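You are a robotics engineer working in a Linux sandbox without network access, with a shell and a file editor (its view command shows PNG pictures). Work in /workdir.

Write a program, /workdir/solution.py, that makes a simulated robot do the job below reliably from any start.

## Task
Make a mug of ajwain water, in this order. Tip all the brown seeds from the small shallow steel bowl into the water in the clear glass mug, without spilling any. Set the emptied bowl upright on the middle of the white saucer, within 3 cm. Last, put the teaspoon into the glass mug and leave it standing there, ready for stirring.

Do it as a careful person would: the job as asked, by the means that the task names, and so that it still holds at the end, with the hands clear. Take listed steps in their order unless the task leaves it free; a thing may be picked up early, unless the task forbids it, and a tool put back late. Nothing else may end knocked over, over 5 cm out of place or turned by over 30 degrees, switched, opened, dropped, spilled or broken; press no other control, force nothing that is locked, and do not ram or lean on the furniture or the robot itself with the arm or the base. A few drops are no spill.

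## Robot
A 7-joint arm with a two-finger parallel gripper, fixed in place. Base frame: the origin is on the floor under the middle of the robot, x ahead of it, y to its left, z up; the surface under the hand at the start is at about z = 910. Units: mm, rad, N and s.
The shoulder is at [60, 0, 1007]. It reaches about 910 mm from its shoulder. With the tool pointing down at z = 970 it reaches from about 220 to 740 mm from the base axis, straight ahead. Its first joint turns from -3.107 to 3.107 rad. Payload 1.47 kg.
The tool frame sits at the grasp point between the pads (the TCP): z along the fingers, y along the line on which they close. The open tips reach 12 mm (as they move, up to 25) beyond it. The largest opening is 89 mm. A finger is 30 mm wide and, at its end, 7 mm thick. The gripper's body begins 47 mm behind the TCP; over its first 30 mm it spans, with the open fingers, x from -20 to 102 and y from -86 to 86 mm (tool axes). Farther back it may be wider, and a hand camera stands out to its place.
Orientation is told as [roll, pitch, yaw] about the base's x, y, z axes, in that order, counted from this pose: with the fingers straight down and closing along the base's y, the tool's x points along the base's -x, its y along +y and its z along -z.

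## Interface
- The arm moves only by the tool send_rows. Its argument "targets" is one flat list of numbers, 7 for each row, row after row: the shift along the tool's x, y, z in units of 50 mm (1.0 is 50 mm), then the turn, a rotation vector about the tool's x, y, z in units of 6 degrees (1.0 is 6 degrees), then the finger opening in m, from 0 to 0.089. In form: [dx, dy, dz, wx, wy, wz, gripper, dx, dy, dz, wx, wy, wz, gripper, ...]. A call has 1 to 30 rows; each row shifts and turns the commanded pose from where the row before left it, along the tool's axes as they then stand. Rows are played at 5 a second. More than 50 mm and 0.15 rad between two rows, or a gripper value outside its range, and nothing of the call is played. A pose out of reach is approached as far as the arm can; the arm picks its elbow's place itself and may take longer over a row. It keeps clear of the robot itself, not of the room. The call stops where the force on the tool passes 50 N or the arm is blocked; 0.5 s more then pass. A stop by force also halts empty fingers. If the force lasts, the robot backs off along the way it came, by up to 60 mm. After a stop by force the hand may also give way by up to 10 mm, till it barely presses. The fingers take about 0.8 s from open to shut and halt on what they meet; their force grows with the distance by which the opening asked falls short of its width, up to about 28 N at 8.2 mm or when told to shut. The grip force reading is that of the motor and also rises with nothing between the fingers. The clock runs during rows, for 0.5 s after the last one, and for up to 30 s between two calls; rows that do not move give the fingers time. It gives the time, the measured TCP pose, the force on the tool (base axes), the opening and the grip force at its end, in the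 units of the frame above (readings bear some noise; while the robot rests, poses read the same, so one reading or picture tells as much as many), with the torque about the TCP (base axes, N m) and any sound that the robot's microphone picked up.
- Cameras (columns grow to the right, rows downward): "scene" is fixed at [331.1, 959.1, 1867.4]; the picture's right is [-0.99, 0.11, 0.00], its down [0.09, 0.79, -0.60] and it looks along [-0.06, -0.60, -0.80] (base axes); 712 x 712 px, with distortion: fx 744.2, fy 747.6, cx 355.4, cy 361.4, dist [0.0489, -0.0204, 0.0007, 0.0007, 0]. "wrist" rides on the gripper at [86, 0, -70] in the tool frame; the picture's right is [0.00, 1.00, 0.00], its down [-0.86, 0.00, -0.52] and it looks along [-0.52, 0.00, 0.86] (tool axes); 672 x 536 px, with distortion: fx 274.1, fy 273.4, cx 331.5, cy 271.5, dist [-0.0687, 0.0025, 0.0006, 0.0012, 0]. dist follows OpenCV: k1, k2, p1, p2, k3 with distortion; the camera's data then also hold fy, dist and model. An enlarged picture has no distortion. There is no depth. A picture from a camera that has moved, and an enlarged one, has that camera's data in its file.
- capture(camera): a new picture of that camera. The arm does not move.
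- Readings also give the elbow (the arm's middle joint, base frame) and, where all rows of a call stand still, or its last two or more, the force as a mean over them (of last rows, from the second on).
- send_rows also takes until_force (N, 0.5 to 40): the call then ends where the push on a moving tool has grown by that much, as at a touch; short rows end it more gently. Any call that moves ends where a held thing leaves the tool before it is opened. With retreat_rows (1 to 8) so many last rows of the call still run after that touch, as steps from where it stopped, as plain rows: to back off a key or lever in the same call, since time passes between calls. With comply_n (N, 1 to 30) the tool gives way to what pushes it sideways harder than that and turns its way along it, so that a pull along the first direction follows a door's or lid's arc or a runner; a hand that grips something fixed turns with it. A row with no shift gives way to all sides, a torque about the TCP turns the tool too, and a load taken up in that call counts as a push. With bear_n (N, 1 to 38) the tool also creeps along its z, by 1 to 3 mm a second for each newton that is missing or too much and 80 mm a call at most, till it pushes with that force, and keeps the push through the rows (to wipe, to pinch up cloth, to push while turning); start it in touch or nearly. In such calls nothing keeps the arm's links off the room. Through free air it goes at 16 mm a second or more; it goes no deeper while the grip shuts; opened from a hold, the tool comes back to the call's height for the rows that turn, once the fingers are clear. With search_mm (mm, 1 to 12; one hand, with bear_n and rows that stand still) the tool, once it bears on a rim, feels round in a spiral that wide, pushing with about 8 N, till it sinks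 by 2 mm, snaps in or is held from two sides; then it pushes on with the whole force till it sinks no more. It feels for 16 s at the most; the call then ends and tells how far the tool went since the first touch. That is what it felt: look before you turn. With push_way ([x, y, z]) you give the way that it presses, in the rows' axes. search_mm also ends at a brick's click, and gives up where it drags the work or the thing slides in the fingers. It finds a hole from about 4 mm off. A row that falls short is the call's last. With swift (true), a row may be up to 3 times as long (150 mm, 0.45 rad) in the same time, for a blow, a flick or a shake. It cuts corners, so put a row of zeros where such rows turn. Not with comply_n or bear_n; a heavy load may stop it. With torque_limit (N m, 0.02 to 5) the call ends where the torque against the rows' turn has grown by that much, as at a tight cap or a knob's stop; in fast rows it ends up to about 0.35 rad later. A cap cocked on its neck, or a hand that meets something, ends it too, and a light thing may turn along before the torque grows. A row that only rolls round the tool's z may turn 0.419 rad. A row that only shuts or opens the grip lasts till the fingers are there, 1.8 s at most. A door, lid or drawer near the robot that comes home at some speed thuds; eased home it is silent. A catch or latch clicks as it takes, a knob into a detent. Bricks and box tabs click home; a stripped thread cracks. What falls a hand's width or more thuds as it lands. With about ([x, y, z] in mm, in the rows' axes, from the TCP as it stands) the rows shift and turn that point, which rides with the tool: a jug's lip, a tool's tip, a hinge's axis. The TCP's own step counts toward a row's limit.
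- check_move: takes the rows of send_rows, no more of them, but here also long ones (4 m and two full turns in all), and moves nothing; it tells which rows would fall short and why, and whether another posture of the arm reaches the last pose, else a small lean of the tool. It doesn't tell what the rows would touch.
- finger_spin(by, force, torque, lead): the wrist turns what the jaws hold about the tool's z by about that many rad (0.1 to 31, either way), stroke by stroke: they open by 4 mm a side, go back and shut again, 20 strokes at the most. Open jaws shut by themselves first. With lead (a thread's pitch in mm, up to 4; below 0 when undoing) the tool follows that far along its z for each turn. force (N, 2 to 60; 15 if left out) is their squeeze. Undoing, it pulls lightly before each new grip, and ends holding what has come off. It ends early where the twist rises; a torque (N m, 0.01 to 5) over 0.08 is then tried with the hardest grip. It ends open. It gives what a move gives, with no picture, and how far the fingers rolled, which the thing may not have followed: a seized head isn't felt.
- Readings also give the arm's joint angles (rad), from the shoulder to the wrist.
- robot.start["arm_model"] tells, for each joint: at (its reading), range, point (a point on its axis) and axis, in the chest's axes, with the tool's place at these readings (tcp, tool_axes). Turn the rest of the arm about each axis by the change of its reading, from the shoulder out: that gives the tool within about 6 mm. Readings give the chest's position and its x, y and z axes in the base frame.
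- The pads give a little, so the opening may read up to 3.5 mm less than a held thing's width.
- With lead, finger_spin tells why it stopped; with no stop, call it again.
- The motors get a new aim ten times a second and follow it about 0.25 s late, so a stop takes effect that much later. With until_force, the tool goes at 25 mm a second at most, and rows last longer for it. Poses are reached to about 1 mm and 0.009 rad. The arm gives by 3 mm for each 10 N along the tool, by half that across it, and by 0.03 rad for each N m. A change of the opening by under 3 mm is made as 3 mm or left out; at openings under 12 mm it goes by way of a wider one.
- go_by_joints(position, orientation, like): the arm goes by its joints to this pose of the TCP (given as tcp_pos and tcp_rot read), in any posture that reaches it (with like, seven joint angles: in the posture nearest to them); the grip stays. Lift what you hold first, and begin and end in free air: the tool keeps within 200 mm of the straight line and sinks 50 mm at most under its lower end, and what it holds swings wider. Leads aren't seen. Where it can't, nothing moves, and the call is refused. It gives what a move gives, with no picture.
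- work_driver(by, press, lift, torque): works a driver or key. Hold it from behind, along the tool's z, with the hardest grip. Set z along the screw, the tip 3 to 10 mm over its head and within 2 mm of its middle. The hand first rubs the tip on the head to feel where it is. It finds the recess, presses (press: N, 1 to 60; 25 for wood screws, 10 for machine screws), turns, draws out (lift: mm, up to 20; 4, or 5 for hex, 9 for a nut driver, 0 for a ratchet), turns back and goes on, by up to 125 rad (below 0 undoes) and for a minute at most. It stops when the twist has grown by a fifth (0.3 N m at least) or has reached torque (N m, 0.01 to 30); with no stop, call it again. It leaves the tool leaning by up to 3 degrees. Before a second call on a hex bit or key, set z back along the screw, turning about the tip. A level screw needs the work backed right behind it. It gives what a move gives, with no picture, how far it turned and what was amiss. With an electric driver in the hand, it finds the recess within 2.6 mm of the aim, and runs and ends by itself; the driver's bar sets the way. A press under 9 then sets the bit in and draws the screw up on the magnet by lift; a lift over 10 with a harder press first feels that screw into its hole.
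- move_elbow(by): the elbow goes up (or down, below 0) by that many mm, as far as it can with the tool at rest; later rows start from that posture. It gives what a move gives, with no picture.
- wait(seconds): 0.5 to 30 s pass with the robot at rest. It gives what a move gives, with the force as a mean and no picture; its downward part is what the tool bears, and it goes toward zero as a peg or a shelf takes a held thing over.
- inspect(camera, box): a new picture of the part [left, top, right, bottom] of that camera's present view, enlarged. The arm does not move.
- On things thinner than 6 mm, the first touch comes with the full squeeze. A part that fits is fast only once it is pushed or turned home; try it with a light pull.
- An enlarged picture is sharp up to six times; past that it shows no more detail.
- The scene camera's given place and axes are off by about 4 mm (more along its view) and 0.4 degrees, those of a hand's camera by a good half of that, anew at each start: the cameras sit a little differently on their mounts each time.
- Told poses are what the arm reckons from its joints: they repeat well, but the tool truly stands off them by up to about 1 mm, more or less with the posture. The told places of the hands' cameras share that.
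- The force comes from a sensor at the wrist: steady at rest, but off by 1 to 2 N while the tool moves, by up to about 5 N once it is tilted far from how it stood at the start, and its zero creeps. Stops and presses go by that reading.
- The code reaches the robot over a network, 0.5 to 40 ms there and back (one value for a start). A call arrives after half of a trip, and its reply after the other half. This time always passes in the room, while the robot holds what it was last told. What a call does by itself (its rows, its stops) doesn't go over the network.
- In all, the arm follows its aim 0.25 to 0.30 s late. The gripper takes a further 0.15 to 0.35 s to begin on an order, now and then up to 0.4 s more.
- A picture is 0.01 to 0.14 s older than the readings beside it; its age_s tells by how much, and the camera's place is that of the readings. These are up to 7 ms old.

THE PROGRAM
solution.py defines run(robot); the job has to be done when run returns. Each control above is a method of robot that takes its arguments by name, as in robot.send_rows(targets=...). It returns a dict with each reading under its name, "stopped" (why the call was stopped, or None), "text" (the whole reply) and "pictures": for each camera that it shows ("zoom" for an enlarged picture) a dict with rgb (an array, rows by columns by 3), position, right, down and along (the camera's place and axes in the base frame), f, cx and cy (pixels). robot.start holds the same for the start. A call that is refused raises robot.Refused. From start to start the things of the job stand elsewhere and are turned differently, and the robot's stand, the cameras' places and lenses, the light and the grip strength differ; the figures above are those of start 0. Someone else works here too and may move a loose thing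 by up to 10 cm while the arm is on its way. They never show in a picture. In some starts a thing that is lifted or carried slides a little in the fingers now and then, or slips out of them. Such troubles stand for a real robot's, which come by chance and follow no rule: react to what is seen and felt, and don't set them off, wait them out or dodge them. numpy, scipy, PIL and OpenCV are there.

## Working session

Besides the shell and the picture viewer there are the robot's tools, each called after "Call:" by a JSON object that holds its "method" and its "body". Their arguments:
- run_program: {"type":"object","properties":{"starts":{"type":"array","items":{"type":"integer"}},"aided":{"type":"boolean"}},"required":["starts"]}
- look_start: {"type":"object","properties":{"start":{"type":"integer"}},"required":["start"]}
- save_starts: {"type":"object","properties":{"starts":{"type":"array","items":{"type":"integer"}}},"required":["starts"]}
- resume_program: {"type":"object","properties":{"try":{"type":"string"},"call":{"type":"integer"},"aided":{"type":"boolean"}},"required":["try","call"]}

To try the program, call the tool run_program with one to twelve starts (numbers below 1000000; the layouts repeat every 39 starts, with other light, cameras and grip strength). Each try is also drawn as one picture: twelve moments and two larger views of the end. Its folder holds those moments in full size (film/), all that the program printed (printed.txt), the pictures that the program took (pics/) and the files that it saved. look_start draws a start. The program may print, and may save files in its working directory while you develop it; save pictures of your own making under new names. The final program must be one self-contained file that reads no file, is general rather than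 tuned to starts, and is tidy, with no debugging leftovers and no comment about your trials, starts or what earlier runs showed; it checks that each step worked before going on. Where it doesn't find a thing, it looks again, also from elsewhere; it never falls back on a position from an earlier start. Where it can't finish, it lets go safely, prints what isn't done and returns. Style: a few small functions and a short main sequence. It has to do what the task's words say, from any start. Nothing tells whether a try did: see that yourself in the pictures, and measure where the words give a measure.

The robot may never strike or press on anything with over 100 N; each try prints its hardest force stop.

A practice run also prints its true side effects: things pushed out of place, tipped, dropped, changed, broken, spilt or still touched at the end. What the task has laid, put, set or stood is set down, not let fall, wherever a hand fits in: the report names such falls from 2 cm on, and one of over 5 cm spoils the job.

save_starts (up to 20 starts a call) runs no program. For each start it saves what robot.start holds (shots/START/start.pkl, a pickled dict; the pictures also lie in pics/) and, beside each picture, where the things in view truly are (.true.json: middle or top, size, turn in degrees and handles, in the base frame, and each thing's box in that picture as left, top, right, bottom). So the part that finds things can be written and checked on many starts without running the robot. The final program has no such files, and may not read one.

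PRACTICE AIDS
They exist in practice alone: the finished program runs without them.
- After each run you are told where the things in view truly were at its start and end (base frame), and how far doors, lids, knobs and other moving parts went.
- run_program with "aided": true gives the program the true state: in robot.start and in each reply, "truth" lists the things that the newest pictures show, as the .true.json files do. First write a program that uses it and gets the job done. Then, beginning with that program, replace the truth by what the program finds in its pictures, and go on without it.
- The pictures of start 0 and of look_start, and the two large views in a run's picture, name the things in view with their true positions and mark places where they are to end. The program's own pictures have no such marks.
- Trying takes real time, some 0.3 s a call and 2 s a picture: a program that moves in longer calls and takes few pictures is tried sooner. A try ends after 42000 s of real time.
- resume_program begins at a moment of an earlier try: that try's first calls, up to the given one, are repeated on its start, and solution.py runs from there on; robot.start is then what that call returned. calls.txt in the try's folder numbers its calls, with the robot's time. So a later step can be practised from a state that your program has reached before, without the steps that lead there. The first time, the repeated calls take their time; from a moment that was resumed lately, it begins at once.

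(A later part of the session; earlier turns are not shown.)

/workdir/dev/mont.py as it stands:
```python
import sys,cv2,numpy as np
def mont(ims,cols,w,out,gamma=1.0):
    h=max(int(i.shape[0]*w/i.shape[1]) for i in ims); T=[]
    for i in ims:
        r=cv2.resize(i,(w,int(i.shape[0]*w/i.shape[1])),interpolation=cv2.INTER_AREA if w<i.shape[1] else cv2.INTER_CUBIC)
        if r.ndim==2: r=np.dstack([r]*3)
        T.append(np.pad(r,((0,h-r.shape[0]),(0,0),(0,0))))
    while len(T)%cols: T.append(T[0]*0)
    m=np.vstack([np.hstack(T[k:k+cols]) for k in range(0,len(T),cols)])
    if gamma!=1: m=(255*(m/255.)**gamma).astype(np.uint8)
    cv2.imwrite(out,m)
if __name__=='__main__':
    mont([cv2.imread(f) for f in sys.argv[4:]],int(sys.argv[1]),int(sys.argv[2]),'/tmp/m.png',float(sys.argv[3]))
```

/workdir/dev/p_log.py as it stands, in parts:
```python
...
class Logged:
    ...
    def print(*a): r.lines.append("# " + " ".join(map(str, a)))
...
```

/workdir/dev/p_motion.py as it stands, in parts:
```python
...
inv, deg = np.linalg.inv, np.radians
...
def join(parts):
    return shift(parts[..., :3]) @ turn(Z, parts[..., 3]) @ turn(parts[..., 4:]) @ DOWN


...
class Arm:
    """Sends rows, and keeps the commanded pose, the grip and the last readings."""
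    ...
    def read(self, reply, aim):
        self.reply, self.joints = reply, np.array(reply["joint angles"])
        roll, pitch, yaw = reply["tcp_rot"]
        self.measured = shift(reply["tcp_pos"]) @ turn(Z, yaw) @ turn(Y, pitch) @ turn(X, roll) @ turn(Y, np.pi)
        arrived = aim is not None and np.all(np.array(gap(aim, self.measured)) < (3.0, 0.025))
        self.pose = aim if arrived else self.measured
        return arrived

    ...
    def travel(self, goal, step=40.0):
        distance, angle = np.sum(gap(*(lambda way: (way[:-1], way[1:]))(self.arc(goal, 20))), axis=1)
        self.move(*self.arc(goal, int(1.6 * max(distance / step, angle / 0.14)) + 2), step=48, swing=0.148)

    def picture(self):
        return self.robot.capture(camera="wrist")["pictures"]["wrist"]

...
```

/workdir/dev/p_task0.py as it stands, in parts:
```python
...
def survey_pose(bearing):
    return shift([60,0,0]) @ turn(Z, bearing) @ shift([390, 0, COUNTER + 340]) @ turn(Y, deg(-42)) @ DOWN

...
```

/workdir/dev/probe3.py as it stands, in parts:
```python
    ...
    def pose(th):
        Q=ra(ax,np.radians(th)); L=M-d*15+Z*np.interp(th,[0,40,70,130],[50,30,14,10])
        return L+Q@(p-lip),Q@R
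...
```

View /workdir/runs/007_start15/film.png

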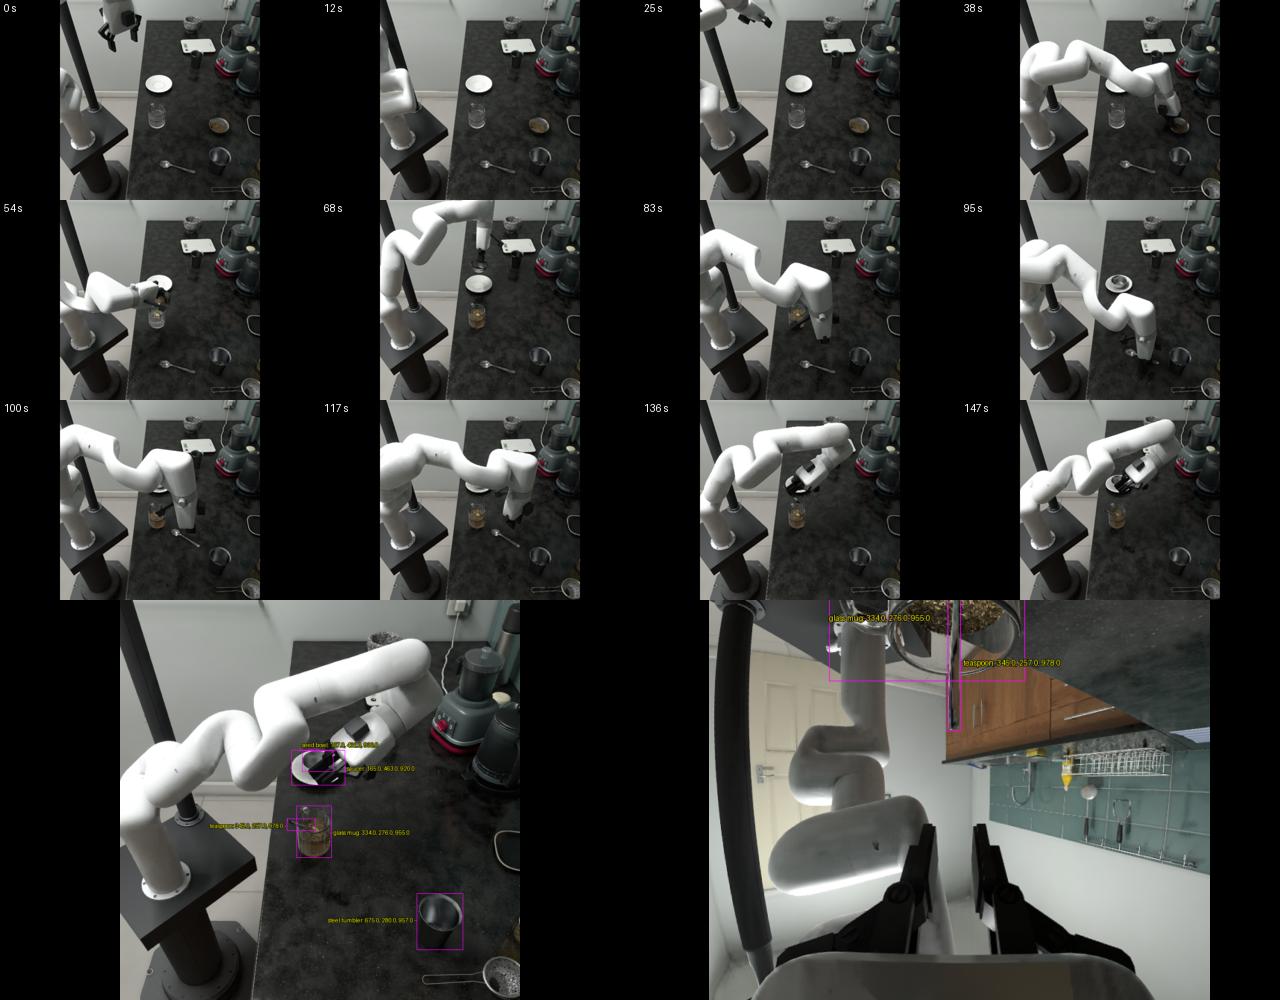

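Call:
{"method": "run_program", "body": {"starts": [0,1,2,3,4,5,6,7,8,9,10,11], "aided": true}}

```text
start 0: the program ran to its end; ended at 95 s after 65 calls; force stops 0; side effects: teaspoon is still touched; picture: runs/008_start0/film.png
truly, at the start (base frame, mm): seed bowl middle [455.0, 294.0, 929.0], turned 157.0 degrees; glass mug middle [265.0, 366.0, 955.0], turned 163.0 degrees; saucer middle [145.0, 677.0, 920.0], turned -132.0 degrees; teaspoon middle [617.0, 48.0, 918.0], turned -163.0 degrees; glass mug top [279.0, 361.0, 919.0], turned 163.0 degrees
truly, at the end (base frame, mm): seed bowl middle [146.0, 682.0, 936.0], turned 128.0 degrees; glass mug middle [265.0, 366.0, 955.0], turned 163.0 degrees; saucer middle [145.0, 677.0, 920.0], turned -132.0 degrees; teaspoon middle [615.0, 49.0, 1070.0], turned -163.0 degrees; steel tumbler middle [746.0, 280.0, 957.0], turned -45.0 degrees; tea strainer middle [852.0, 258.0, 934.0], turned 43.0 degrees; ajwain jar middle [875.0, 412.0, 955.0], turned -57.0 degrees
truly, parts that move: kettle switch turns from 0 (shut) to 14 (open) degrees: 0 at the start, 0 to 0 on the way, 0 at the end; kitchen scale tare button slides from 0 (shut) to 2 (open) mm: -0 at the start, -0 to -0 on the way, -0 at the end
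EXC Trouble('the arm fell short of its aim')

start 1: the program ran to its end; ended at 107 s after 76 calls; force stops 0; side effects: none; picture: runs/008_start1/film.png
truly, at the start (base frame, mm): seed bowl middle [546.0, 550.0, 929.0], turned 162.0 degrees; glass mug middle [300.0, 315.0, 955.0], turned 107.0 degrees; saucer middle [128.0, 492.0, 920.0], turned 134.0 degrees; teaspoon middle [465.0, 290.0, 918.0], turned 140.0 degrees; glass mug top [305.0, 301.0, 919.0], turned 107.0 degrees
truly, at the end (base frame, mm): seed bowl middle [128.0, 495.0, 936.0], turned 146.0 degrees; glass mug middle [300.0, 315.0, 955.0], turned 107.0 degrees; saucer middle [128.0, 492.0, 920.0], turned 134.0 degrees; teaspoon middle [319.0, 302.0, 978.0], turned -178.0 degrees
truly, parts that move: kettle switch turns from 0 (shut) to 14 (open) degrees: 0 at the start, 0 to 0 on the way, 0 at the end; grinder dial turns from 0 (shut) to 144 (open) degrees: 0 at the start, 0 to 0 on the way, 0 at the end

start 2: the program ran to its end; ended at 113 s after 77 calls; force stops 0; side effects: none; picture: runs/008_start2/film.png
truly, at the start (base frame, mm): seed bowl middle [662.0, 438.0, 929.0], turned 37.0 degrees; glass mug middle [248.0, 501.0, 955.0], turned 85.0 degrees; saucer middle [37.0, 634.0, 920.0], turned 27.0 degrees; teaspoon middle [471.0, 78.0, 918.0], turned 92.0 degrees
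truly, at the end (base frame, mm): seed bowl middle [38.0, 635.0, 936.0], turned 36.0 degrees; glass mug middle [248.0, 501.0, 955.0], turned 85.0 degrees; saucer middle [37.0, 634.0, 920.0], turned 27.0 degrees; teaspoon middle [262.0, 487.0, 978.0], turned 180.0 degrees; steel tumbler middle [226.0, 721.0, 957.0], turned -45.0 degrees; grinder dial middle [368.0, 766.0, 982.0], turned to 0.0 degrees (shut 0.0, open 144.0); kettle switch middle [524.0, 668.0, 948.0], turned to 0.0 degrees (shut 0.0, open 14.0); grinder jar middle [375.0, 855.0, 1109.0], turned 160.0 degrees; grinder jar lid middle [397.0, 846.0, 1172.0], turned 160.0 degrees; grinder rotor middle [397.0, 846.0, 1073.0], turned to 0.0 degrees (shut 0.0, open 360.0); kitchen scale tare button middle [84.0, 804.0, 929.0], slid to -0.0 (shut 0.0, open 2.0); mixer grinder middle [397.0, 846.0, 988.0], turned -20.0 degrees; kettle lid middle [566.0, 757.0, 1105.0], turned to -0.0 degrees (shut 0.0, open 82.0); kettle middle [582.0, 734.0, 1014.0], turned -53.0 degrees
truly, parts that move: kettle switch turns from 0 (shut) to 14 (open) degrees: 0 at the start, 0 to 0 on the way, 0 at the end; kitchen scale tare button slides from 0 (shut) to 2 (open) mm: -0 at the start, -0 to -0 on the way, -0 at the end; grinder dial turns from 0 (shut) to 144 (open) degrees: 0 at the start, 0 to 0 on the way, 0 at the end; grinder rotor turns from 0 (shut) to 360 (open) degrees: 0 at the start, 0 to 0 on the way, 0 at the end; kettle lid turns from 0 (shut) to 82 (open) degrees: -0 at the start, -0 to -0 on the way, -0 at the end

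start 3: the program ran to its end; ended at 57 s after 37 calls; force stops 0; side effects: seed bowl tipped; seed bowl is still touched; steel tumbler is still touched; picture: runs/008_start3/film.png
truly, at the start (base frame, mm): seed bowl middle [332.0, 193.0, 929.0], turned -5.0 degrees; glass mug middle [449.0, 472.0, 955.0], turned -126.0 degrees; saucer middle [126.0, 559.0, 920.0], turned -45.0 degrees; teaspoon middle [568.0, 144.0, 918.0], turned -7.0 degrees; steel tumbler middle [226.0, 651.0, 957.0], turned -45.0 degrees
truly, at the end (base frame, mm): seed bowl middle [465.0, 478.0, 1060.0], turned 75.0 degrees; glass mug middle [449.0, 472.0, 955.0], turned -126.0 degrees; saucer middle [126.0, 559.0, 920.0], turned -45.0 degrees; teaspoon middle [568.0, 144.0, 918.0], turned -7.0 degrees; glass mug top [457.0, 485.0, 919.0], turned -126.0 degrees; kettle switch middle [524.0, 598.0, 948.0], turned to 0.0 degrees (shut 0.0, open 14.0); kettle lid middle [565.0, 687.0, 1105.0], turned to -0.0 degrees (shut 0.0, open 82.0); kettle middle [582.0, 664.0, 1014.0], turned -53.0 degrees; kettle base middle [563.0, 689.0, 921.0], turned -53.0 degrees; grinder jar middle [375.0, 784.0, 1109.0], turned 160.0 degrees; grinder jar lid middle [397.0, 776.0, 1172.0], turned 160.0 degrees; steel tumbler middle [226.0, 651.0, 957.0], turned -45.0 degrees; mixer grinder middle [397.0, 776.0, 988.0], turned -20.0 degrees; black dish middle [737.0, 492.0, 917.0], turned -54.0 degrees; water bottle middle [538.0, 893.0, 1041.0], turned -25.0 degrees; kettle cord middle [660.0, 815.0, 954.0]
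truly, parts that move: kettle switch turns from 0 (shut) to 14 (open) degrees: 0 at the start, 0 to 0 on the way, 0 at the end; kettle lid turns from 0 (shut) to 82 (open) degrees: -0 at the start, -0 to -0 on the way, -0 at the end; grinder dial turns from 0 (shut) to 144 (open) degrees: 0 at the start, 0 to 0 on the way, 0 at the end
EXC Trouble('stopped in row 18: the arm was blocked (hand on something outside); the commanded pose is now the measured one')

start 4: the program ran to its end; ended at 5 s after 1 calls; force stops 0; side effects: none; picture: runs/008_start4/film.png
truly, at the start (base frame, mm): seed bowl middle [552.0, 469.0, 929.0], turned 104.0 degrees; glass mug middle [314.0, 555.0, 955.0], turned 77.0 degrees; saucer middle [-1.0, 521.0, 920.0], turned -172.0 degrees; teaspoon middle [362.0, 156.0, 918.0], turned -141.0 degrees; glass mug top [311.0, 540.0, 919.0], turned 77.0 degrees
truly, at the end (base frame, mm): seed bowl middle [552.0, 469.0, 929.0], turned 104.0 degrees; glass mug middle [314.0, 555.0, 955.0], turned 77.0 degrees; saucer middle [-1.0, 521.0, 920.0], turned -172.0 degrees; teaspoon middle [362.0, 156.0, 918.0], turned -141.0 degrees; glass mug top [311.0, 540.0, 919.0], turned 77.0 degrees
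EXC Trouble('the arm fell short of its aim')

start 5: the program ran to its end; ended at 96 s after 64 calls; force stops 0; side effects: teaspoon is still touched; picture: runs/008_start5/film.png
truly, at the start (base frame, mm): seed bowl middle [525.0, 234.0, 929.0], turned 82.0 degrees; glass mug middle [461.0, 404.0, 955.0], turned -165.0 degrees; saucer middle [145.0, 526.0, 920.0], turned -56.0 degrees; teaspoon middle [668.0, -8.0, 918.0], turned 98.0 degrees
truly, at the end (base frame, mm): seed bowl middle [147.0, 527.0, 936.0], turned -174.0 degrees; glass mug middle [461.0, 404.0, 955.0], turned -165.0 degrees; saucer middle [145.0, 526.0, 920.0], turned -56.0 degrees; teaspoon middle [667.0, -8.0, 1059.0], turned 98.0 degrees; steel tumbler middle [711.0, 244.0, 957.0], turned -45.0 degrees; induction plate heat dial middle [975.0, -29.0, 947.0], turned to 210.0 degrees (shut 210.0, open 0.0); tea strainer middle [817.0, 223.0, 934.0], turned 43.0 degrees; induction plate middle [1043.0, 152.0, 942.0], turned -45.0 degrees
truly, parts that move: kettle switch turns from 0 (shut) to 14 (open) degrees: 0 at the start, 0 to 0 on the way, 0 at the end; kettle lid turns from 0 (shut) to 82 (open) degrees: -0 at the start, -0 to -0 on the way, -0 at the end; grinder dial turns from 0 (shut) to 144 (open) degrees: 0 at the start, 0 to 0 on the way, 0 at the end; kitchen scale tare button slides from 0 (shut) to 2 (open) mm: -0 at the start, -0 to -0 on the way, -0 at the end; induction plate heat dial turns from 210 (shut) to 0 (open) degrees: 210 at the start, 210 to 210 on the way, 210 at the end
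EXC Trouble('the arm fell short of its aim')

start 6: the program ran to its end; ended at 105 s after 75 calls; force stops 0; side effects: none; picture: runs/008_start6/film.png
truly, at the start (base frame, mm): seed bowl middle [616.0, 276.0, 929.0], turned -14.0 degrees; glass mug middle [365.0, 343.0, 955.0], turned 50.0 degrees; saucer middle [173.0, 313.0, 920.0], turned -141.0 degrees; teaspoon middle [667.0, -36.0, 918.0], turned -32.0 degrees; glass mug top [356.0, 332.0, 919.0], turned 50.0 degrees
truly, at the end (base frame, mm): seed bowl middle [174.0, 314.0, 936.0], turned -90.0 degrees; glass mug middle [365.0, 343.0, 955.0], turned 50.0 degrees; saucer middle [173.0, 313.0, 920.0], turned -141.0 degrees; teaspoon middle [346.0, 343.0, 978.0], turned -43.0 degrees; kettle switch middle [524.0, 598.0, 948.0], turned to 0.0 degrees (shut 0.0, open 14.0); steel tumbler middle [226.0, 651.0, 957.0], turned -45.0 degrees; grinder dial middle [368.0, 695.0, 982.0], turned to 0.0 degrees (shut 0.0, open 144.0); kettle lid middle [565.0, 687.0, 1105.0], turned to -0.0 degrees (shut 0.0, open 82.0); steel tumbler middle [711.0, 174.0, 957.0], turned -45.0 degrees; kettle middle [582.0, 664.0, 1014.0], turned -53.0 degrees
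truly, parts that move: kettle switch turns from 0 (shut) to 14 (open) degrees: 0 at the start, 0 to 0 on the way, 0 at the end; grinder dial turns from 0 (shut) to 144 (open) degrees: 0 at the start, 0 to 0 on the way, 0 at the end; kettle lid turns from 0 (shut) to 82 (open) degrees: -0 at the start, -0 to -0 on the way, -0 at the end; induction plate heat dial turns from 210 (shut) to 0 (open) degrees: 210 at the start, 210 to 210 on the way, 210 at the end

start 7: the program ran to its end; ended at 110 s after 76 calls; force stops 0; side effects: none; picture: runs/008_start7/film.png
truly, at the start (base frame, mm): seed bowl middle [407.0, 384.0, 929.0], turned -2.0 degrees; glass mug middle [288.0, 284.0, 955.0], turned -115.0 degrees; saucer middle [19.0, 527.0, 920.0], turned 48.0 degrees; teaspoon middle [629.0, 166.0, 918.0], turned -85.0 degrees
truly, at the end (base frame, mm): seed bowl middle [21.0, 528.0, 936.0], turned -78.0 degrees; glass mug middle [284.0, 286.0, 955.0], turned -116.0 degrees; saucer middle [19.0, 527.0, 920.0], turned 48.0 degrees; teaspoon middle [278.0, 307.0, 978.0], turned -29.0 degrees; steel tumbler middle [711.0, 244.0, 957.0], turned -45.0 degrees
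truly, parts that move: kettle switch turns from 0 (shut) to 14 (open) degrees: 0 at the start, 0 to 0 on the way, 0 at the end; grinder dial turns from 0 (shut) to 144 (open) degrees: 0 at the start, 0 to 0 on the way, 0 at the end; kettle lid turns from 0 (shut) to 82 (open) degrees: -0 at the start, -0 to -0 on the way, -0 at the end; kitchen scale tare button slides from 0 (shut) to 2 (open) mm: -0 at the start, -0 to -0 on the way, -0 at the end; top drawer slides from 0 (shut) to 475 (open) mm: 0 at the start, 0 to 0 on the way, 0 at the end

start 8: the program ran to its end; ended at 133 s after 97 calls; force stops 0; side effects: none; picture: runs/008_start8/film.png
truly, at the start (base frame, mm): seed bowl middle [534.0, 386.0, 929.0], turned 84.0 degrees; glass mug middle [380.0, 229.0, 955.0], turned -177.0 degrees; saucer middle [25.0, 566.0, 920.0], turned 165.0 degrees; teaspoon middle [702.0, 38.0, 918.0], turned 35.0 degrees; glass mug top [394.0, 229.0, 919.0], turned -177.0 degrees
truly, at the end (base frame, mm): seed bowl middle [25.0, 568.0, 936.0], turned -144.0 degrees; glass mug middle [380.0, 229.0, 955.0], turned -177.0 degrees; saucer middle [25.0, 566.0, 920.0], turned 165.0 degrees; teaspoon middle [401.0, 214.0, 981.0], turned 136.0 degrees; glass mug top [394.0, 229.0, 919.0], turned -177.0 degrees; steel tumbler middle [711.0, 244.0, 957.0], turned -45.0 degrees
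truly, parts that move: kettle switch turns from 0 (shut) to 14 (open) degrees: 0 at the start, 0 to 0 on the way, 0 at the end; kettle lid turns from 0 (shut) to 82 (open) degrees: -0 at the start, -0 to -0 on the way, -0 at the end; grinder dial turns from 0 (shut) to 144 (open) degrees: 0 at the start, 0 to 0 on the way, 0 at the end; kitchen scale tare button slides from 0 (shut) to 2 (open) mm: -0 at the start, -0 to -0 on the way, -0 at the end; top drawer slides from 0 (shut) to 475 (open) mm: 0 at the start, 0 to 0 on the way, 0 at the end; narrow unit drawer slides from 0 (shut) to 475 (open) mm: 0 at the start, 0 to 0 on the way, 0 at the end; induction plate heat dial turns from 210 (shut) to 0 (open) degrees: 210 at the start, 210 to 210 on the way, 210 at the end
# SLIPPED spoon

start 9: the program ran to its end; ended at 40 s after 40 calls; force stops 0; side effects: seed bowl is still touched; picture: runs/008_start9/film.png
truly, at the start (base frame, mm): seed bowl middle [356.0, 202.0, 929.0], turned 13.0 degrees; glass mug middle [516.0, 434.0, 955.0], turned -61.0 degrees; saucer middle [69.0, 535.0, 920.0], turned -112.0 degrees; teaspoon middle [614.0, 268.0, 918.0], turned -34.0 degrees; glass mug top [509.0, 447.0, 919.0], turned -61.0 degrees
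truly, at the end (base frame, mm): seed bowl middle [355.0, 203.0, 1047.0], turned 13.0 degrees; glass mug middle [516.0, 434.0, 955.0], turned -61.0 degrees; saucer middle [69.0, 535.0, 920.0], turned -112.0 degrees; teaspoon middle [614.0, 268.0, 918.0], turned -34.0 degrees; steel tumbler middle [746.0, 209.0, 957.0], turned -45.0 degrees
EXC Trouble('it is out of reach')

start 10: the program ran to its end; ended at 110 s after 76 calls; force stops 0; side effects: none; picture: runs/008_start10/film.png
truly, at the start (base frame, mm): seed bowl middle [612.0, 417.0, 929.0], turned -177.0 degrees; glass mug middle [292.0, 331.0, 955.0], turned 79.0 degrees; saucer middle [126.0, 508.0, 920.0], turned 149.0 degrees; teaspoon middle [631.0, 261.0, 918.0], turned 47.0 degrees; glass mug top [289.0, 316.0, 919.0], turned 79.0 degrees
truly, at the end (base frame, mm): seed bowl middle [127.0, 509.0, 936.0], turned -178.0 degrees; glass mug middle [292.0, 331.0, 955.0], turned 79.0 degrees; saucer middle [126.0, 508.0, 920.0], turned 149.0 degrees; teaspoon middle [302.0, 309.0, 978.0], turned 150.0 degrees; steel tumbler middle [226.0, 721.0, 957.0], turned -45.0 degrees
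truly, parts that move: kettle switch turns from 0 (shut) to 14 (open) degrees: 0 at the start, 0 to 0 on the way, 0 at the end; kettle lid turns from 0 (shut) to 82 (open) degrees: -0 at the start, -0 to -0 on the way, -0 at the end; grinder dial turns from 0 (shut) to 144 (open) degrees: 0 at the start, 0 to 0 on the way, 0 at the end; kitchen scale tare button slides from 0 (shut) to 2 (open) mm: -0 at the start, -0 to -0 on the way, -0 at the end

start 11: the program ran to its end; ended at 108 s after 76 calls; force stops 0; side effects: none; picture: runs/008_start11/film.png
truly, at the start (base frame, mm): seed bowl middle [358.0, 539.0, 929.0], turned 100.0 degrees; glass mug middle [418.0, 233.0, 955.0], turned 167.0 degrees; saucer middle [83.0, 482.0, 920.0], turned 130.0 degrees; teaspoon middle [508.0, 328.0, 918.0], turned -19.0 degrees; glass mug top [433.0, 229.0, 919.0], turned 167.0 degrees
truly, at the end (base frame, mm): seed bowl middle [87.0, 482.0, 936.0], turned 36.0 degrees; glass mug middle [418.0, 233.0, 955.0], turned 167.0 degrees; saucer middle [83.0, 482.0, 920.0], turned 130.0 degrees; teaspoon middle [424.0, 241.0, 978.0], turned -58.0 degrees; steel tumbler middle [711.0, 244.0, 957.0], turned -45.0 degrees
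truly, parts that move: grinder dial turns from 0 (shut) to 144 (open) degrees: 0 at the start, 0 to 0 on the way, 0 at the end; kettle switch turns from 0 (shut) to 14 (open) degrees: 0 at the start, 0 to 0 on the way, 0 at the end; kettle lid turns from 0 (shut) to 82 (open) degrees: -0 at the start, -0 to -0 on the way, -0 at the end; kitchen scale tare button slides from 0 (shut) to 2 (open) mm: -0 at the start, -0 to -0 on the way, -0 at the end
```

```bash
cd /workdir; for s in 0 3 4 5 9; do echo "== $s"; grep -v "PIC\|^ \|Traceback" runs/008_start$s/log.txt | sed 's/F=.*q=/q=/' | cut -c1-260 | tail -n $([ $s = 9 ] && echo 16 || echo 5); done; for s in 0 1 2 3 5 6 7 8 9 10 11; do echo -n "$s: "; grep "^# " runs/008_start$s/log.txt | python3 -c "
import sys,re
print(re.sub(r'(\.\d)\d+',r'\1',' '.join(l[2:].strip() for l in sys.stdin)))"; done
```

```text
== 0
62 pick_spoon t=93.7 p=[644.9, 57.2, 1059.8] q=[-0.03, 0.68, 0.3, 0.8, -0.21, 1.85, 3.02] 
# stand [ 0. 15.] 3.132860385298975
65 stand_spoon t=94.8 p=[644.2, 57.5, 1089.6] q=[0.06, 0.87, 0.26, 0.37, -0.23, 2.09, 2.99] ['out of reach, approached as far as the arm can: row 2 (row 2: the arm is stretched; short by 21.0 mm and 0.0 r']
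<run_path>.Trouble: the arm fell short of its aim

== 3
33 go<pour t=47.5 p=[512.1, 430.1, 1093.5] q=[1.06, 0.69, -0.34, 0.77, -0.14, 1.72, -0.02] 
35 go<pour t=52.8 p=[469.8, 472.1, 1099.2] q=[1.42, 0.95, -0.56, 0.7, -0.67, 1.83, 0.12] 
37 go<pour t=57.1 p=[436.9, 506.7, 1085.4] q=[1.52, 1.29, -0.74, 0.56, -0.94, 1.94, 0.11] ['the wrist leant on something, up to 20 N', 'stops so far: 1', 'stopped in row 18: the arm was blocked (hand on something outside); the commanded pose is now the measure
<run_path>.Trouble: stopped in row 18: the arm was blocked (hand on something outside); the commanded pose is now the measured one

== 4
1 travel<survey t=4.8 p=[22.9, 244.2, 1250.2] q=[2.62, -0.8, -0.38, 1.78, -0.29, 1.94, -0.11] ["out of reach, approached as far as the arm can: row 15 (row 15: the arm would meet the robot's body; short by "]
<run_path>.Trouble: the arm fell short of its aim

== 5
61 pick_spoon t=94.7 p=[672.8, -47.5, 1059.2] q=[-0.45, 0.8, 0.44, 0.72, 0.2, 1.81, -1.79] 
# stand [135.  25.] 0.4868643714616968
64 stand_spoon t=95.6 p=[672.8, -47.3, 1079.8] q=[-0.36, 0.96, 0.41, 0.35, 0.19, 1.99, -1.74] ['out of reach, approached as far as the arm can: row 1 (row 1: the arm is stretched; short by 5.0 mm and 0.0 ra']
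<run_path>.Trouble: the arm fell short of its aim

== 9
25 set_grip<pick_bowl t=37.4 p=[385.8, 172.4, 953.4] q=[0.57, -0.21, -0.25, 2.3, 0.27, 1.22, -0.57] 
27 pick_bowl t=39.6 p=[385.4, 172.5, 1070.5] q=[0.56, -0.27, -0.23, 2.02, 0.25, 1.54, -0.47] 
29 choose<pour check: would fall short: row 10, 11 (row 10: the arm is stretched; short by 8.0 mm and 0.0 rad; another posture of the arm reaches the last pose)
30 choose<pour check: would fall short: row 8, 9, 10, 11 (row 8: the arm is stretched; short by 14.0 mm and 0.122 rad; another posture of the arm reaches the last pose)
31 choose<pour check: would fall short: row 8, 9, 10, 11, 12 (row 8: the arm is stretched; short by 26.0 mm and 0.017 rad; another posture of the arm reaches the last pose)
32 choose<pour check: would fall short: row 14, 15, 16, 17, 18 (row 14: joint 7 at its end (1 is at the shoulder); short by 15.0 mm and 0.209 rad; no clear posture reaches the last pose from here; it does with the tool tur
33 choose<pour check: would fall short: row 14, 15, 16, 17, 18 (row 14: the arm is stretched; short by 19.0 mm and 0.279 rad; no clear posture reaches the last pose from here; it does with the tool turned by [-0.052, 0.087
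34 choose<pour check: would fall short: row 7, 8, 9, 10, 11, 12 (row 7: the arm is stretched; short by 49.0 mm and 0.367 rad; another posture of the arm reaches the last pose)
35 choose<pour check: would fall short: row 7, 8, 9, 10, 11, 12 (row 7: the arm is stretched; short by 24.0 mm and 0.035 rad; another posture of the arm reaches the last pose)
36 choose<pour check: would fall short: row 6, 7, 8, 9, 10, 11, 12 (row 6: the arm is stretched; short by 32.0 mm and 0.175 rad; another posture of the arm reaches the last pose)
37 choose<pour check: would fall short: row 6, 7, 8, 9, 10, 11, 12 (row 6: the arm is stretched; short by 19.0 mm and 0.122 rad; another posture of the arm reaches the last pose)
38 choose<pour check: would fall short: row 7, 8, 9, 10, 11, 12 (row 7: the arm is stretched; short by 49.0 mm and 0.105 rad; another posture of the arm reaches the last pose)
39 choose<pour check: would fall short: row 6, 7, 8, 9, 10, 11, 12 (row 6: the arm is stretched; short by 17.0 mm and 0.052 rad; another posture of the arm reaches the last pose)
40 choose<pour check: would fall short: row 6, 7, 8, 9, 10, 11, 12 (row 6: the arm is stretched; short by 29.0 mm and 0.105 rad; another posture of the arm reaches the last pose)
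<run_path>.Trouble: it is out of reach

0: bowl grasp 300.0 (1, np.float64(0.3)) 0.2 pour 165.0 4.1 set 270.0 0.3 spoon [10.  0.] 6.3 stand [ 0. 15.] 3.1
1: bowl grasp 225.0 (-1, np.float64(0.3)) 0.4 pour 180.0 1.1 set 210.0 0.0 spoon [30.  0.] 0.5 stand [180.  25.] 0.3 bottom at [ 1.2  0.0 -0.6]
2: bowl grasp 210.0 (-1, np.float64(0.3)) 0.4 pour 165.0 4.0 set 210.0 0.1 spoon [30.  0.] 0.8 stand [180.  25.] 0.2 bottom at [ 0.3 -0.2  1.6]
3: bowl grasp 315.0 (1, np.float64(0.3)) 0.1 pour 315.0 45.5
5: bowl grasp 195.0 (-1, np.float64(0.3)) 0.2 pour 300.0 7.4 set 300.0 0.2 spoon [30.  0.] 1.2 stand [135.  25.] 0.4
6: bowl grasp 180.0 (-1, np.float64(0.3)) 0.2 pour 90.0 2.4 set 105.0 0.1 spoon [30.  0.] 0.2 stand [315.  25.] 0.2 bottom at [-0.0 -0.2  0.0]
7: bowl grasp 300.0 (1, np.float64(0.3)) 0.1 pour 180.0 0.8 set 225.0 0.1 spoon [-20.   0.] 22.5 stand [330.  25.] 41.7 bottom at [0.0 1.2 0.7]
8: bowl grasp 195.0 (-1, np.float64(0.3)) 0.2 pour 270.0 0.8 set 330.0 0.1 spoon [30.  0.] 0.4 stand [105.  25.] 0.2 SLIPPED spoon spoon [30.  0.] 0.0 stand [120.  25.] 0.2 bottom at [ 5.8 -0.2  0.3]
9: bowl grasp 315.0 (1, np.float64(0.3)) 0.1
10: bowl grasp 195.0 (-1, np.float64(0.3)) 0.3 pour 165.0 4.0 set 195.0 0.0 spoon [30.  0.] 0.3 stand [150.  25.] 0.3 bottom at [-1.3 -0.2  0.2]
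11: bowl grasp 210.0 (-1, np.float64(0.3)) 0.2 pour 90.0 1.0 set 150.0 0.1 spoon [40.  0.] 6.6 stand [300.  25.] 0.2 bottom at [1.9 0.3  0.4]
```

```bash
cd /workdir; grep -v "survey" runs/008_start8/log.txt | sed -n '/# spoon/,$p' | sed 's/ bowl=.*spoon=/ spoon=/; s/ q=\[[^]]*\]//' | cut -c1-170 | head -60; cd runs/008_start3/film; python3 ../../../dev/mont.py 2 700 0.8 $(ls | tail -1) ../../008_start4/film/$(ls ../../008_start4/film | tail -1)
```

```text
# spoon [30.  0.] 0.49285022464104705
52 travel<pick_spoon t=85.3 p=[556.6, 112.1, 1064.7] F=[1.2, 0.0, -0.2] w=28.0 ff=0.0 
53 travel<pick_spoon t=88.2 p=[669.7, 15.4, 1059.4] F=[1.5, -0.2, -0.4] w=28.0 ff=0.1 
54 pick_spoon PIC  spoon=[702.0, 38.0, 918.0],35.0,0
55 pick_spoon t=89.5 p=[669.0, 15.7, 969.0] F=[1.2, 0.1, -0.4] w=28.0 ff=0.1 
56 pick_spoon PIC  spoon=[702.0, 38.0, 918.0],35.0,0
57 pick_spoon t=90.7 p=[669.1, 16.1, 947.4] F=[1.6, -0.2, -0.5] w=28.0 ff=0.1 
58 pick_spoon t=92.8 p=[669.6, 15.6, 939.6] F=[1.5, 0.2, -0.1] w=28.0 ff=0.7 ['stopped in row 7: the force on the tool changed by as much as was asked; the commanded pose
59 pick_spoon PIC  spoon=[702.0, 38.0, 918.0],35.0,0
60 set_grip<pick_spoon t=94.8 p=[669.6, 15.5, 939.7] F=[1.6, -0.2, -0.2] w=8.8 ff=27.8 
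61 pick_spoon PIC  spoon=[702.0, 38.0, 918.0],35.0,0
62 pick_spoon t=97.2 p=[669.7, 15.4, 1060.0] F=[1.7, -0.1, -0.9] w=8.8 ff=27.2 
63 pick_spoon PIC  spoon=[702.0, 38.0, 1038.0],35.0,1
# stand [105.  25.] 0.2540552716628839
65 stand_spoon t=98.4 p=[669.5, 15.6, 1109.9] F=[1.6, 0.1, -0.9] w=8.8 ff=27.4 
66 travel<stand_spoon t=100.2 p=[615.3, 54.4, 1116.8] F=[0.9, 0.2, -0.4] w=0.0 ff=22.3 ['heard: thud', 'stopped in row 6: the held thing left the tool; the commanded pose
# SLIPPED spoon
67  PIC  spoon=[651.0, 41.0, 918.0],42.0,18
68  PIC  spoon=[651.0, 41.0, 918.0],42.0,18
69 set_grip t=102.1 p=[615.3, 54.5, 1116.4] F=[0.9, -0.1, -0.3] w=28.0 ff=0.1 
70  t=103.1 p=[615.4, 54.6, 1069.9] F=[1.0, 0.0, -0.3] w=28.0 ff=0.1 
71  PIC  spoon=[651.0, 41.0, 918.0],42.0,18
# spoon [30.  0.] 0.09744795330694084
73 travel<pick_spoon t=104.8 p=[621.6, 13.8, 1060.0] F=[1.5, 0.4, -0.4] w=28.0 ff=0.0 
74 pick_spoon PIC  spoon=[651.0, 41.0, 918.0],42.0,18
75 pick_spoon t=106.1 p=[621.7, 13.5, 969.4] F=[1.3, 0.1, -0.2] w=28.0 ff=0.0 
76 pick_spoon PIC  spoon=[651.0, 41.0, 918.0],42.0,18
77 pick_spoon t=107.3 p=[621.5, 14.3, 946.8] F=[1.5, -0.2, -0.3] w=28.0 ff=0.2 
78 pick_spoon t=109.3 p=[621.8, 14.3, 939.4] F=[1.7, 0.1, 0.1] w=28.0 ff=0.0 ['stopped in row 7: the force on the tool changed by as much as was asked; the commanded pose
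79 pick_spoon PIC  spoon=[651.0, 41.0, 918.0],42.0,18
80 set_grip<pick_spoon t=111.4 p=[621.8, 14.2, 939.4] F=[1.6, -0.2, -0.3] w=8.8 ff=28.0 
81 pick_spoon PIC  spoon=[651.0, 41.0, 918.0],43.0,18
82 pick_spoon t=113.8 p=[621.3, 14.2, 1060.2] F=[1.6, -0.2, -0.6] w=8.8 ff=27.8 
83 pick_spoon PIC  spoon=[650.0, 41.0, 1039.0],44.0,18
# stand [120.  25.] 0.2421950012139484
85 stand_spoon t=115.0 p=[621.7, 14.5, 1109.6] F=[1.4, 0.0, -0.6] w=8.8 ff=28.3 
86 travel<stand_spoon t=120.0 p=[403.1, 214.4, 1146.3] F=[-0.7, 0.0, -1.1] w=8.8 ff=28.1 
87 stand_spoon PIC  spoon=[405.0, 212.0, 1101.0],123.0,67
88 stand_spoon t=121.4 p=[418.7, 188.6, 1093.7] F=[-1.2, 1.0, -0.6] w=8.8 ff=27.6 
89 stand_spoon PIC  spoon=[420.0, 187.0, 1049.0],123.0,66
90 stand_spoon t=124.5 p=[406.8, 209.4, 1044.3] F=[-0.7, 0.5, -1.0] w=8.8 ff=28.1 
91 stand_spoon t=128.5 p=[402.7, 217.3, 1025.0] F=[-0.8, 0.5, -0.3] w=2.8 ff=24.8 ['stopped in row 16: the force on the tool changed by as much as was asked; the commande
# bottom at [ 5.83900142 -0.29117102  0.35948414]
92 stand_spoon PIC  spoon=[400.0, 217.0, 983.0],137.0,100
93 set_grip<stand_spoon t=130.3 p=[402.7, 217.3, 1025.0] F=[-0.8, 0.6, -0.8] w=22.0 ff=0.1 
94 stand_spoon PIC  spoon=[401.0, 214.0, 981.0],136.0,97
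95 stand_spoon t=132.0 p=[388.3, 241.6, 1066.0] F=[-1.0, 0.3, -1.0] w=22.0 ff=0.0 
96 stand_spoon t=133.0 p=[388.5, 241.2, 1129.7] F=[-0.7, 0.3, -1.0] w=22.0 ff=0.0 
97 stand_spoon PIC  spoon=[401.0, 214.0, 981.0],136.0,97
```

View /tmp/m.png

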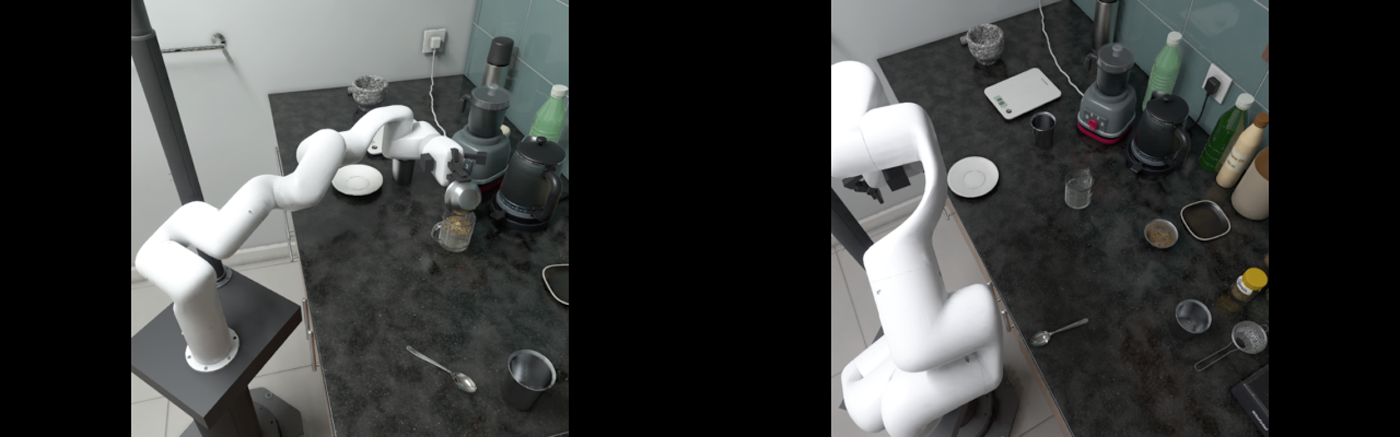

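```bash
cd /workdir; cat > dev/probe5.py <<'E'
def job(robot):
    arm = Arm(robot)
    fan = deg(np.arange(-50,101,25))
    here = np.arctan2(arm.pose[1,3], arm.pose[0,3]-60)
    arm.travel(survey_pose(np.clip(here, fan[0], deg(85))))
    arm.read(arm.robot.move_elbow(by=200), arm.pose)
    def survey():
        for b in fan[::-1]:
            arm.travel(survey_pose(b)); arm.picture()
    survey()
E
cat dev/p_motion.py dev/p_task0.py dev/probe5.py dev/p_log.py > solution.py
```

```text
(no output)
```

Call:
{"method": "run_program", "body": {"starts": [4,12,13,14,16,17,18,19], "aided": true}}

```text
start 4: the program ran to its end; ended at 21 s after 16 calls; force stops 0; side effects: none; picture: runs/009_start4/film.png
truly, at the start (base frame, mm): seed bowl middle [552.0, 469.0, 929.0], turned 104.0 degrees; glass mug middle [314.0, 555.0, 955.0], turned 77.0 degrees; saucer middle [-1.0, 521.0, 920.0], turned -172.0 degrees; teaspoon middle [362.0, 156.0, 918.0], turned -141.0 degrees; glass mug top [311.0, 540.0, 919.0], turned 77.0 degrees
truly, at the end (base frame, mm): seed bowl middle [552.0, 469.0, 929.0], turned 104.0 degrees; glass mug middle [314.0, 555.0, 955.0], turned 77.0 degrees; saucer middle [-1.0, 521.0, 920.0], turned -172.0 degrees; teaspoon middle [362.0, 156.0, 918.0], turned -141.0 degrees

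start 12: the program ran to its end; ended at 22 s after 16 calls; force stops 0; side effects: none; picture: runs/009_start12/film.png
truly, at the start (base frame, mm): seed bowl middle [408.0, 203.0, 929.0], turned 80.0 degrees; glass mug middle [389.0, 574.0, 955.0], turned -82.0 degrees; saucer middle [252.0, 446.0, 920.0], turned 60.0 degrees; teaspoon middle [336.0, 266.0, 918.0], turned -136.0 degrees; glass mug top [387.0, 589.0, 919.0], turned -82.0 degrees
truly, at the end (base frame, mm): seed bowl middle [408.0, 203.0, 929.0], turned 80.0 degrees; glass mug middle [389.0, 574.0, 955.0], turned -82.0 degrees; saucer middle [252.0, 446.0, 920.0], turned 60.0 degrees; teaspoon middle [336.0, 266.0, 918.0], turned -136.0 degrees

start 13: the program ran to its end; ended at 26 s after 17 calls; force stops 0; side effects: none; picture: runs/009_start13/film.png
truly, at the start (base frame, mm): seed bowl middle [721.0, -32.0, 929.0], turned 38.0 degrees; glass mug middle [586.0, 122.0, 955.0], turned 66.0 degrees; saucer middle [356.0, 148.0, 920.0], turned -160.0 degrees; teaspoon middle [448.0, -361.0, 918.0], turned 22.0 degrees; steel tumbler middle [620.0, 350.0, 957.0], turned -90.0 degrees
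truly, at the end (base frame, mm): seed bowl middle [721.0, -32.0, 929.0], turned 38.0 degrees; glass mug middle [586.0, 122.0, 955.0], turned 66.0 degrees; saucer middle [356.0, 148.0, 920.0], turned -160.0 degrees; teaspoon middle [448.0, -361.0, 918.0], turned 22.0 degrees; glass mug top [580.0, 108.0, 919.0], turned 66.0 degrees; steel tumbler middle [625.0, -330.0, 957.0], turned -90.0 degrees
truly, parts that move: grinder dial turns from 0 (shut) to 144 (open) degrees: 0 at the start, 0 to 0 on the way, 0 at the end

start 14: the program ran to its end; ended at 22 s after 16 calls; force stops 0; side effects: none; picture: runs/009_start14/film.png
truly, at the start (base frame, mm): seed bowl middle [655.0, 393.0, 929.0], turned -155.0 degrees; glass mug middle [399.0, 388.0, 955.0], turned -149.0 degrees; saucer middle [186.0, 474.0, 920.0], turned -104.0 degrees; teaspoon middle [670.0, 215.0, 918.0], turned -28.0 degrees
truly, at the end (base frame, mm): seed bowl middle [655.0, 393.0, 929.0], turned -155.0 degrees; glass mug middle [399.0, 388.0, 955.0], turned -149.0 degrees; saucer middle [186.0, 474.0, 920.0], turned -104.0 degrees; teaspoon middle [670.0, 215.0, 918.0], turned -28.0 degrees

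start 16: the program ran to its end; ended at 21 s after 16 calls; force stops 0; side effects: none; picture: runs/009_start16/film.png
truly, at the start (base frame, mm): seed bowl middle [711.0, 403.0, 929.0], turned -151.0 degrees; glass mug middle [507.0, 637.0, 955.0], turned -136.0 degrees; saucer middle [280.0, 595.0, 920.0], turned -134.0 degrees; teaspoon middle [557.0, 317.0, 918.0], turned 163.0 degrees; glass mug top [518.0, 647.0, 919.0], turned -136.0 degrees
truly, at the end (base frame, mm): seed bowl middle [711.0, 403.0, 929.0], turned -151.0 degrees; glass mug middle [507.0, 637.0, 955.0], turned -136.0 degrees; saucer middle [280.0, 595.0, 920.0], turned -134.0 degrees; teaspoon middle [557.0, 317.0, 918.0], turned 163.0 degrees

start 17: the program ran to its end; ended at 29 s after 17 calls; force stops 0; side effects: none; picture: runs/009_start17/film.png
truly, at the start (base frame, mm): seed bowl middle [457.0, -55.0, 929.0], turned 94.0 degrees; glass mug middle [718.0, -77.0, 955.0], turned 75.0 degrees; saucer middle [377.0, 166.0, 920.0], turned 133.0 degrees; teaspoon middle [571.0, -180.0, 918.0], turned 41.0 degrees; glass mug top [714.0, -91.0, 919.0], turned 75.0 degrees
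truly, at the end (base frame, mm): seed bowl middle [457.0, -55.0, 929.0], turned 94.0 degrees; glass mug middle [718.0, -77.0, 955.0], turned 75.0 degrees; saucer middle [377.0, 166.0, 920.0], turned 133.0 degrees; teaspoon middle [571.0, -180.0, 918.0], turned 41.0 degrees; glass mug top [714.0, -91.0, 919.0], turned 75.0 degrees; steel tumbler middle [625.0, -330.0, 957.0], turned -90.0 degrees
truly, parts that move: grinder dial turns from 0 (shut) to 144 (open) degrees: 0 at the start, 0 to 0 on the way, 0 at the end

start 18: the program ran to its end; ended at 26 s after 17 calls; force stops 0; side effects: none; picture: runs/009_start18/film.png
truly, at the start (base frame, mm): seed bowl middle [489.0, 248.0, 929.0], turned 68.0 degrees; glass mug middle [292.0, 169.0, 955.0], turned 121.0 degrees; saucer middle [358.0, 411.0, 920.0], turned 17.0 degrees; teaspoon middle [489.0, 88.0, 918.0], turned 115.0 degrees; glass mug top [300.0, 156.0, 919.0], turned 121.0 degrees
truly, at the end (base frame, mm): seed bowl middle [489.0, 248.0, 929.0], turned 68.0 degrees; glass mug middle [292.0, 169.0, 955.0], turned 121.0 degrees; saucer middle [358.0, 411.0, 920.0], turned 17.0 degrees; teaspoon middle [489.0, 88.0, 918.0], turned 115.0 degrees

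start 19: the program ran to its end; ended at 22 s after 16 calls; force stops 0; side effects: none; picture: runs/009_start19/film.png
truly, at the start (base frame, mm): seed bowl middle [327.0, 291.0, 929.0], turned -101.0 degrees; glass mug middle [453.0, 496.0, 955.0], turned -67.0 degrees; saucer middle [93.0, 624.0, 920.0], turned 176.0 degrees; teaspoon middle [542.0, 142.0, 918.0], turned 69.0 degrees; glass mug top [447.0, 509.0, 919.0], turned -67.0 degrees
truly, at the end (base frame, mm): seed bowl middle [327.0, 291.0, 929.0], turned -101.0 degrees; glass mug middle [453.0, 496.0, 955.0], turned -67.0 degrees; saucer middle [93.0, 624.0, 920.0], turned 176.0 degrees; teaspoon middle [542.0, 142.0, 918.0], turned 69.0 degrees; glass mug top [447.0, 509.0, 919.0], turned -67.0 degrees
```

```bash
cd /workdir; cat > dev/data.py <<'E'
import pickle,glob,cv2,numpy as np,sys
sys.path.insert(0,'/workdir/dev')
from mont import mont
from scipy.spatial.transform import Rotation as Rot
def load(run):
    d=pickle.load(open(f'/workdir/runs/{run}/log.pkl','rb'))
    for p in d['pics']:
        v=p['view']; v['rgb']=cv2.imdecode(p.pop('jpg'),1)
        T=np.eye(4); T[:3,:3]=Rot.from_euler('xyz',p['tcp_rot']).as_matrix()@np.diag([-1.,1,-1]); T[:3,3]=p['tcp_pos']
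        v['tool']=T; v['width']=p['width']
    return d
SURV={s:f'008_start{s}' for s in (0,1,2,3,5,6,7,8,9,10,11)}; SURV.update({s:f'009_start{s}' for s in (4,12,13,14,16,17,18,19)}); SURV[15]='007_start15'
SURV=dict(sorted(SURV.items()))
def truepose(t,kind):
    t=t[dict(bowl="seed bowl", mug="glass mug", saucer="saucer", spoon="teaspoon")[kind]]
    c=np.array(t['centre'][:2]); y=np.radians(t['yaw'])
    return (c-15*np.array([np.cos(y),np.sin(y)]) if kind=='mug' else c),y
E
python3 -c "
import sys; sys.path.insert(0,'dev')
from data import *
d=load(SURV[16]); v=[p['view']['rgb'][...,::-1] for p in d['pics'] if 'survey' in p['where']]
d=load(SURV[0]); w=[p['view']['rgb'][...,::-1] for p in d['pics'] if 'survey' in p['where']]
mont(v[1:4]+w[3:6],3,600,'/tmp/m.png',.8)"
```

```text
(no output)
```

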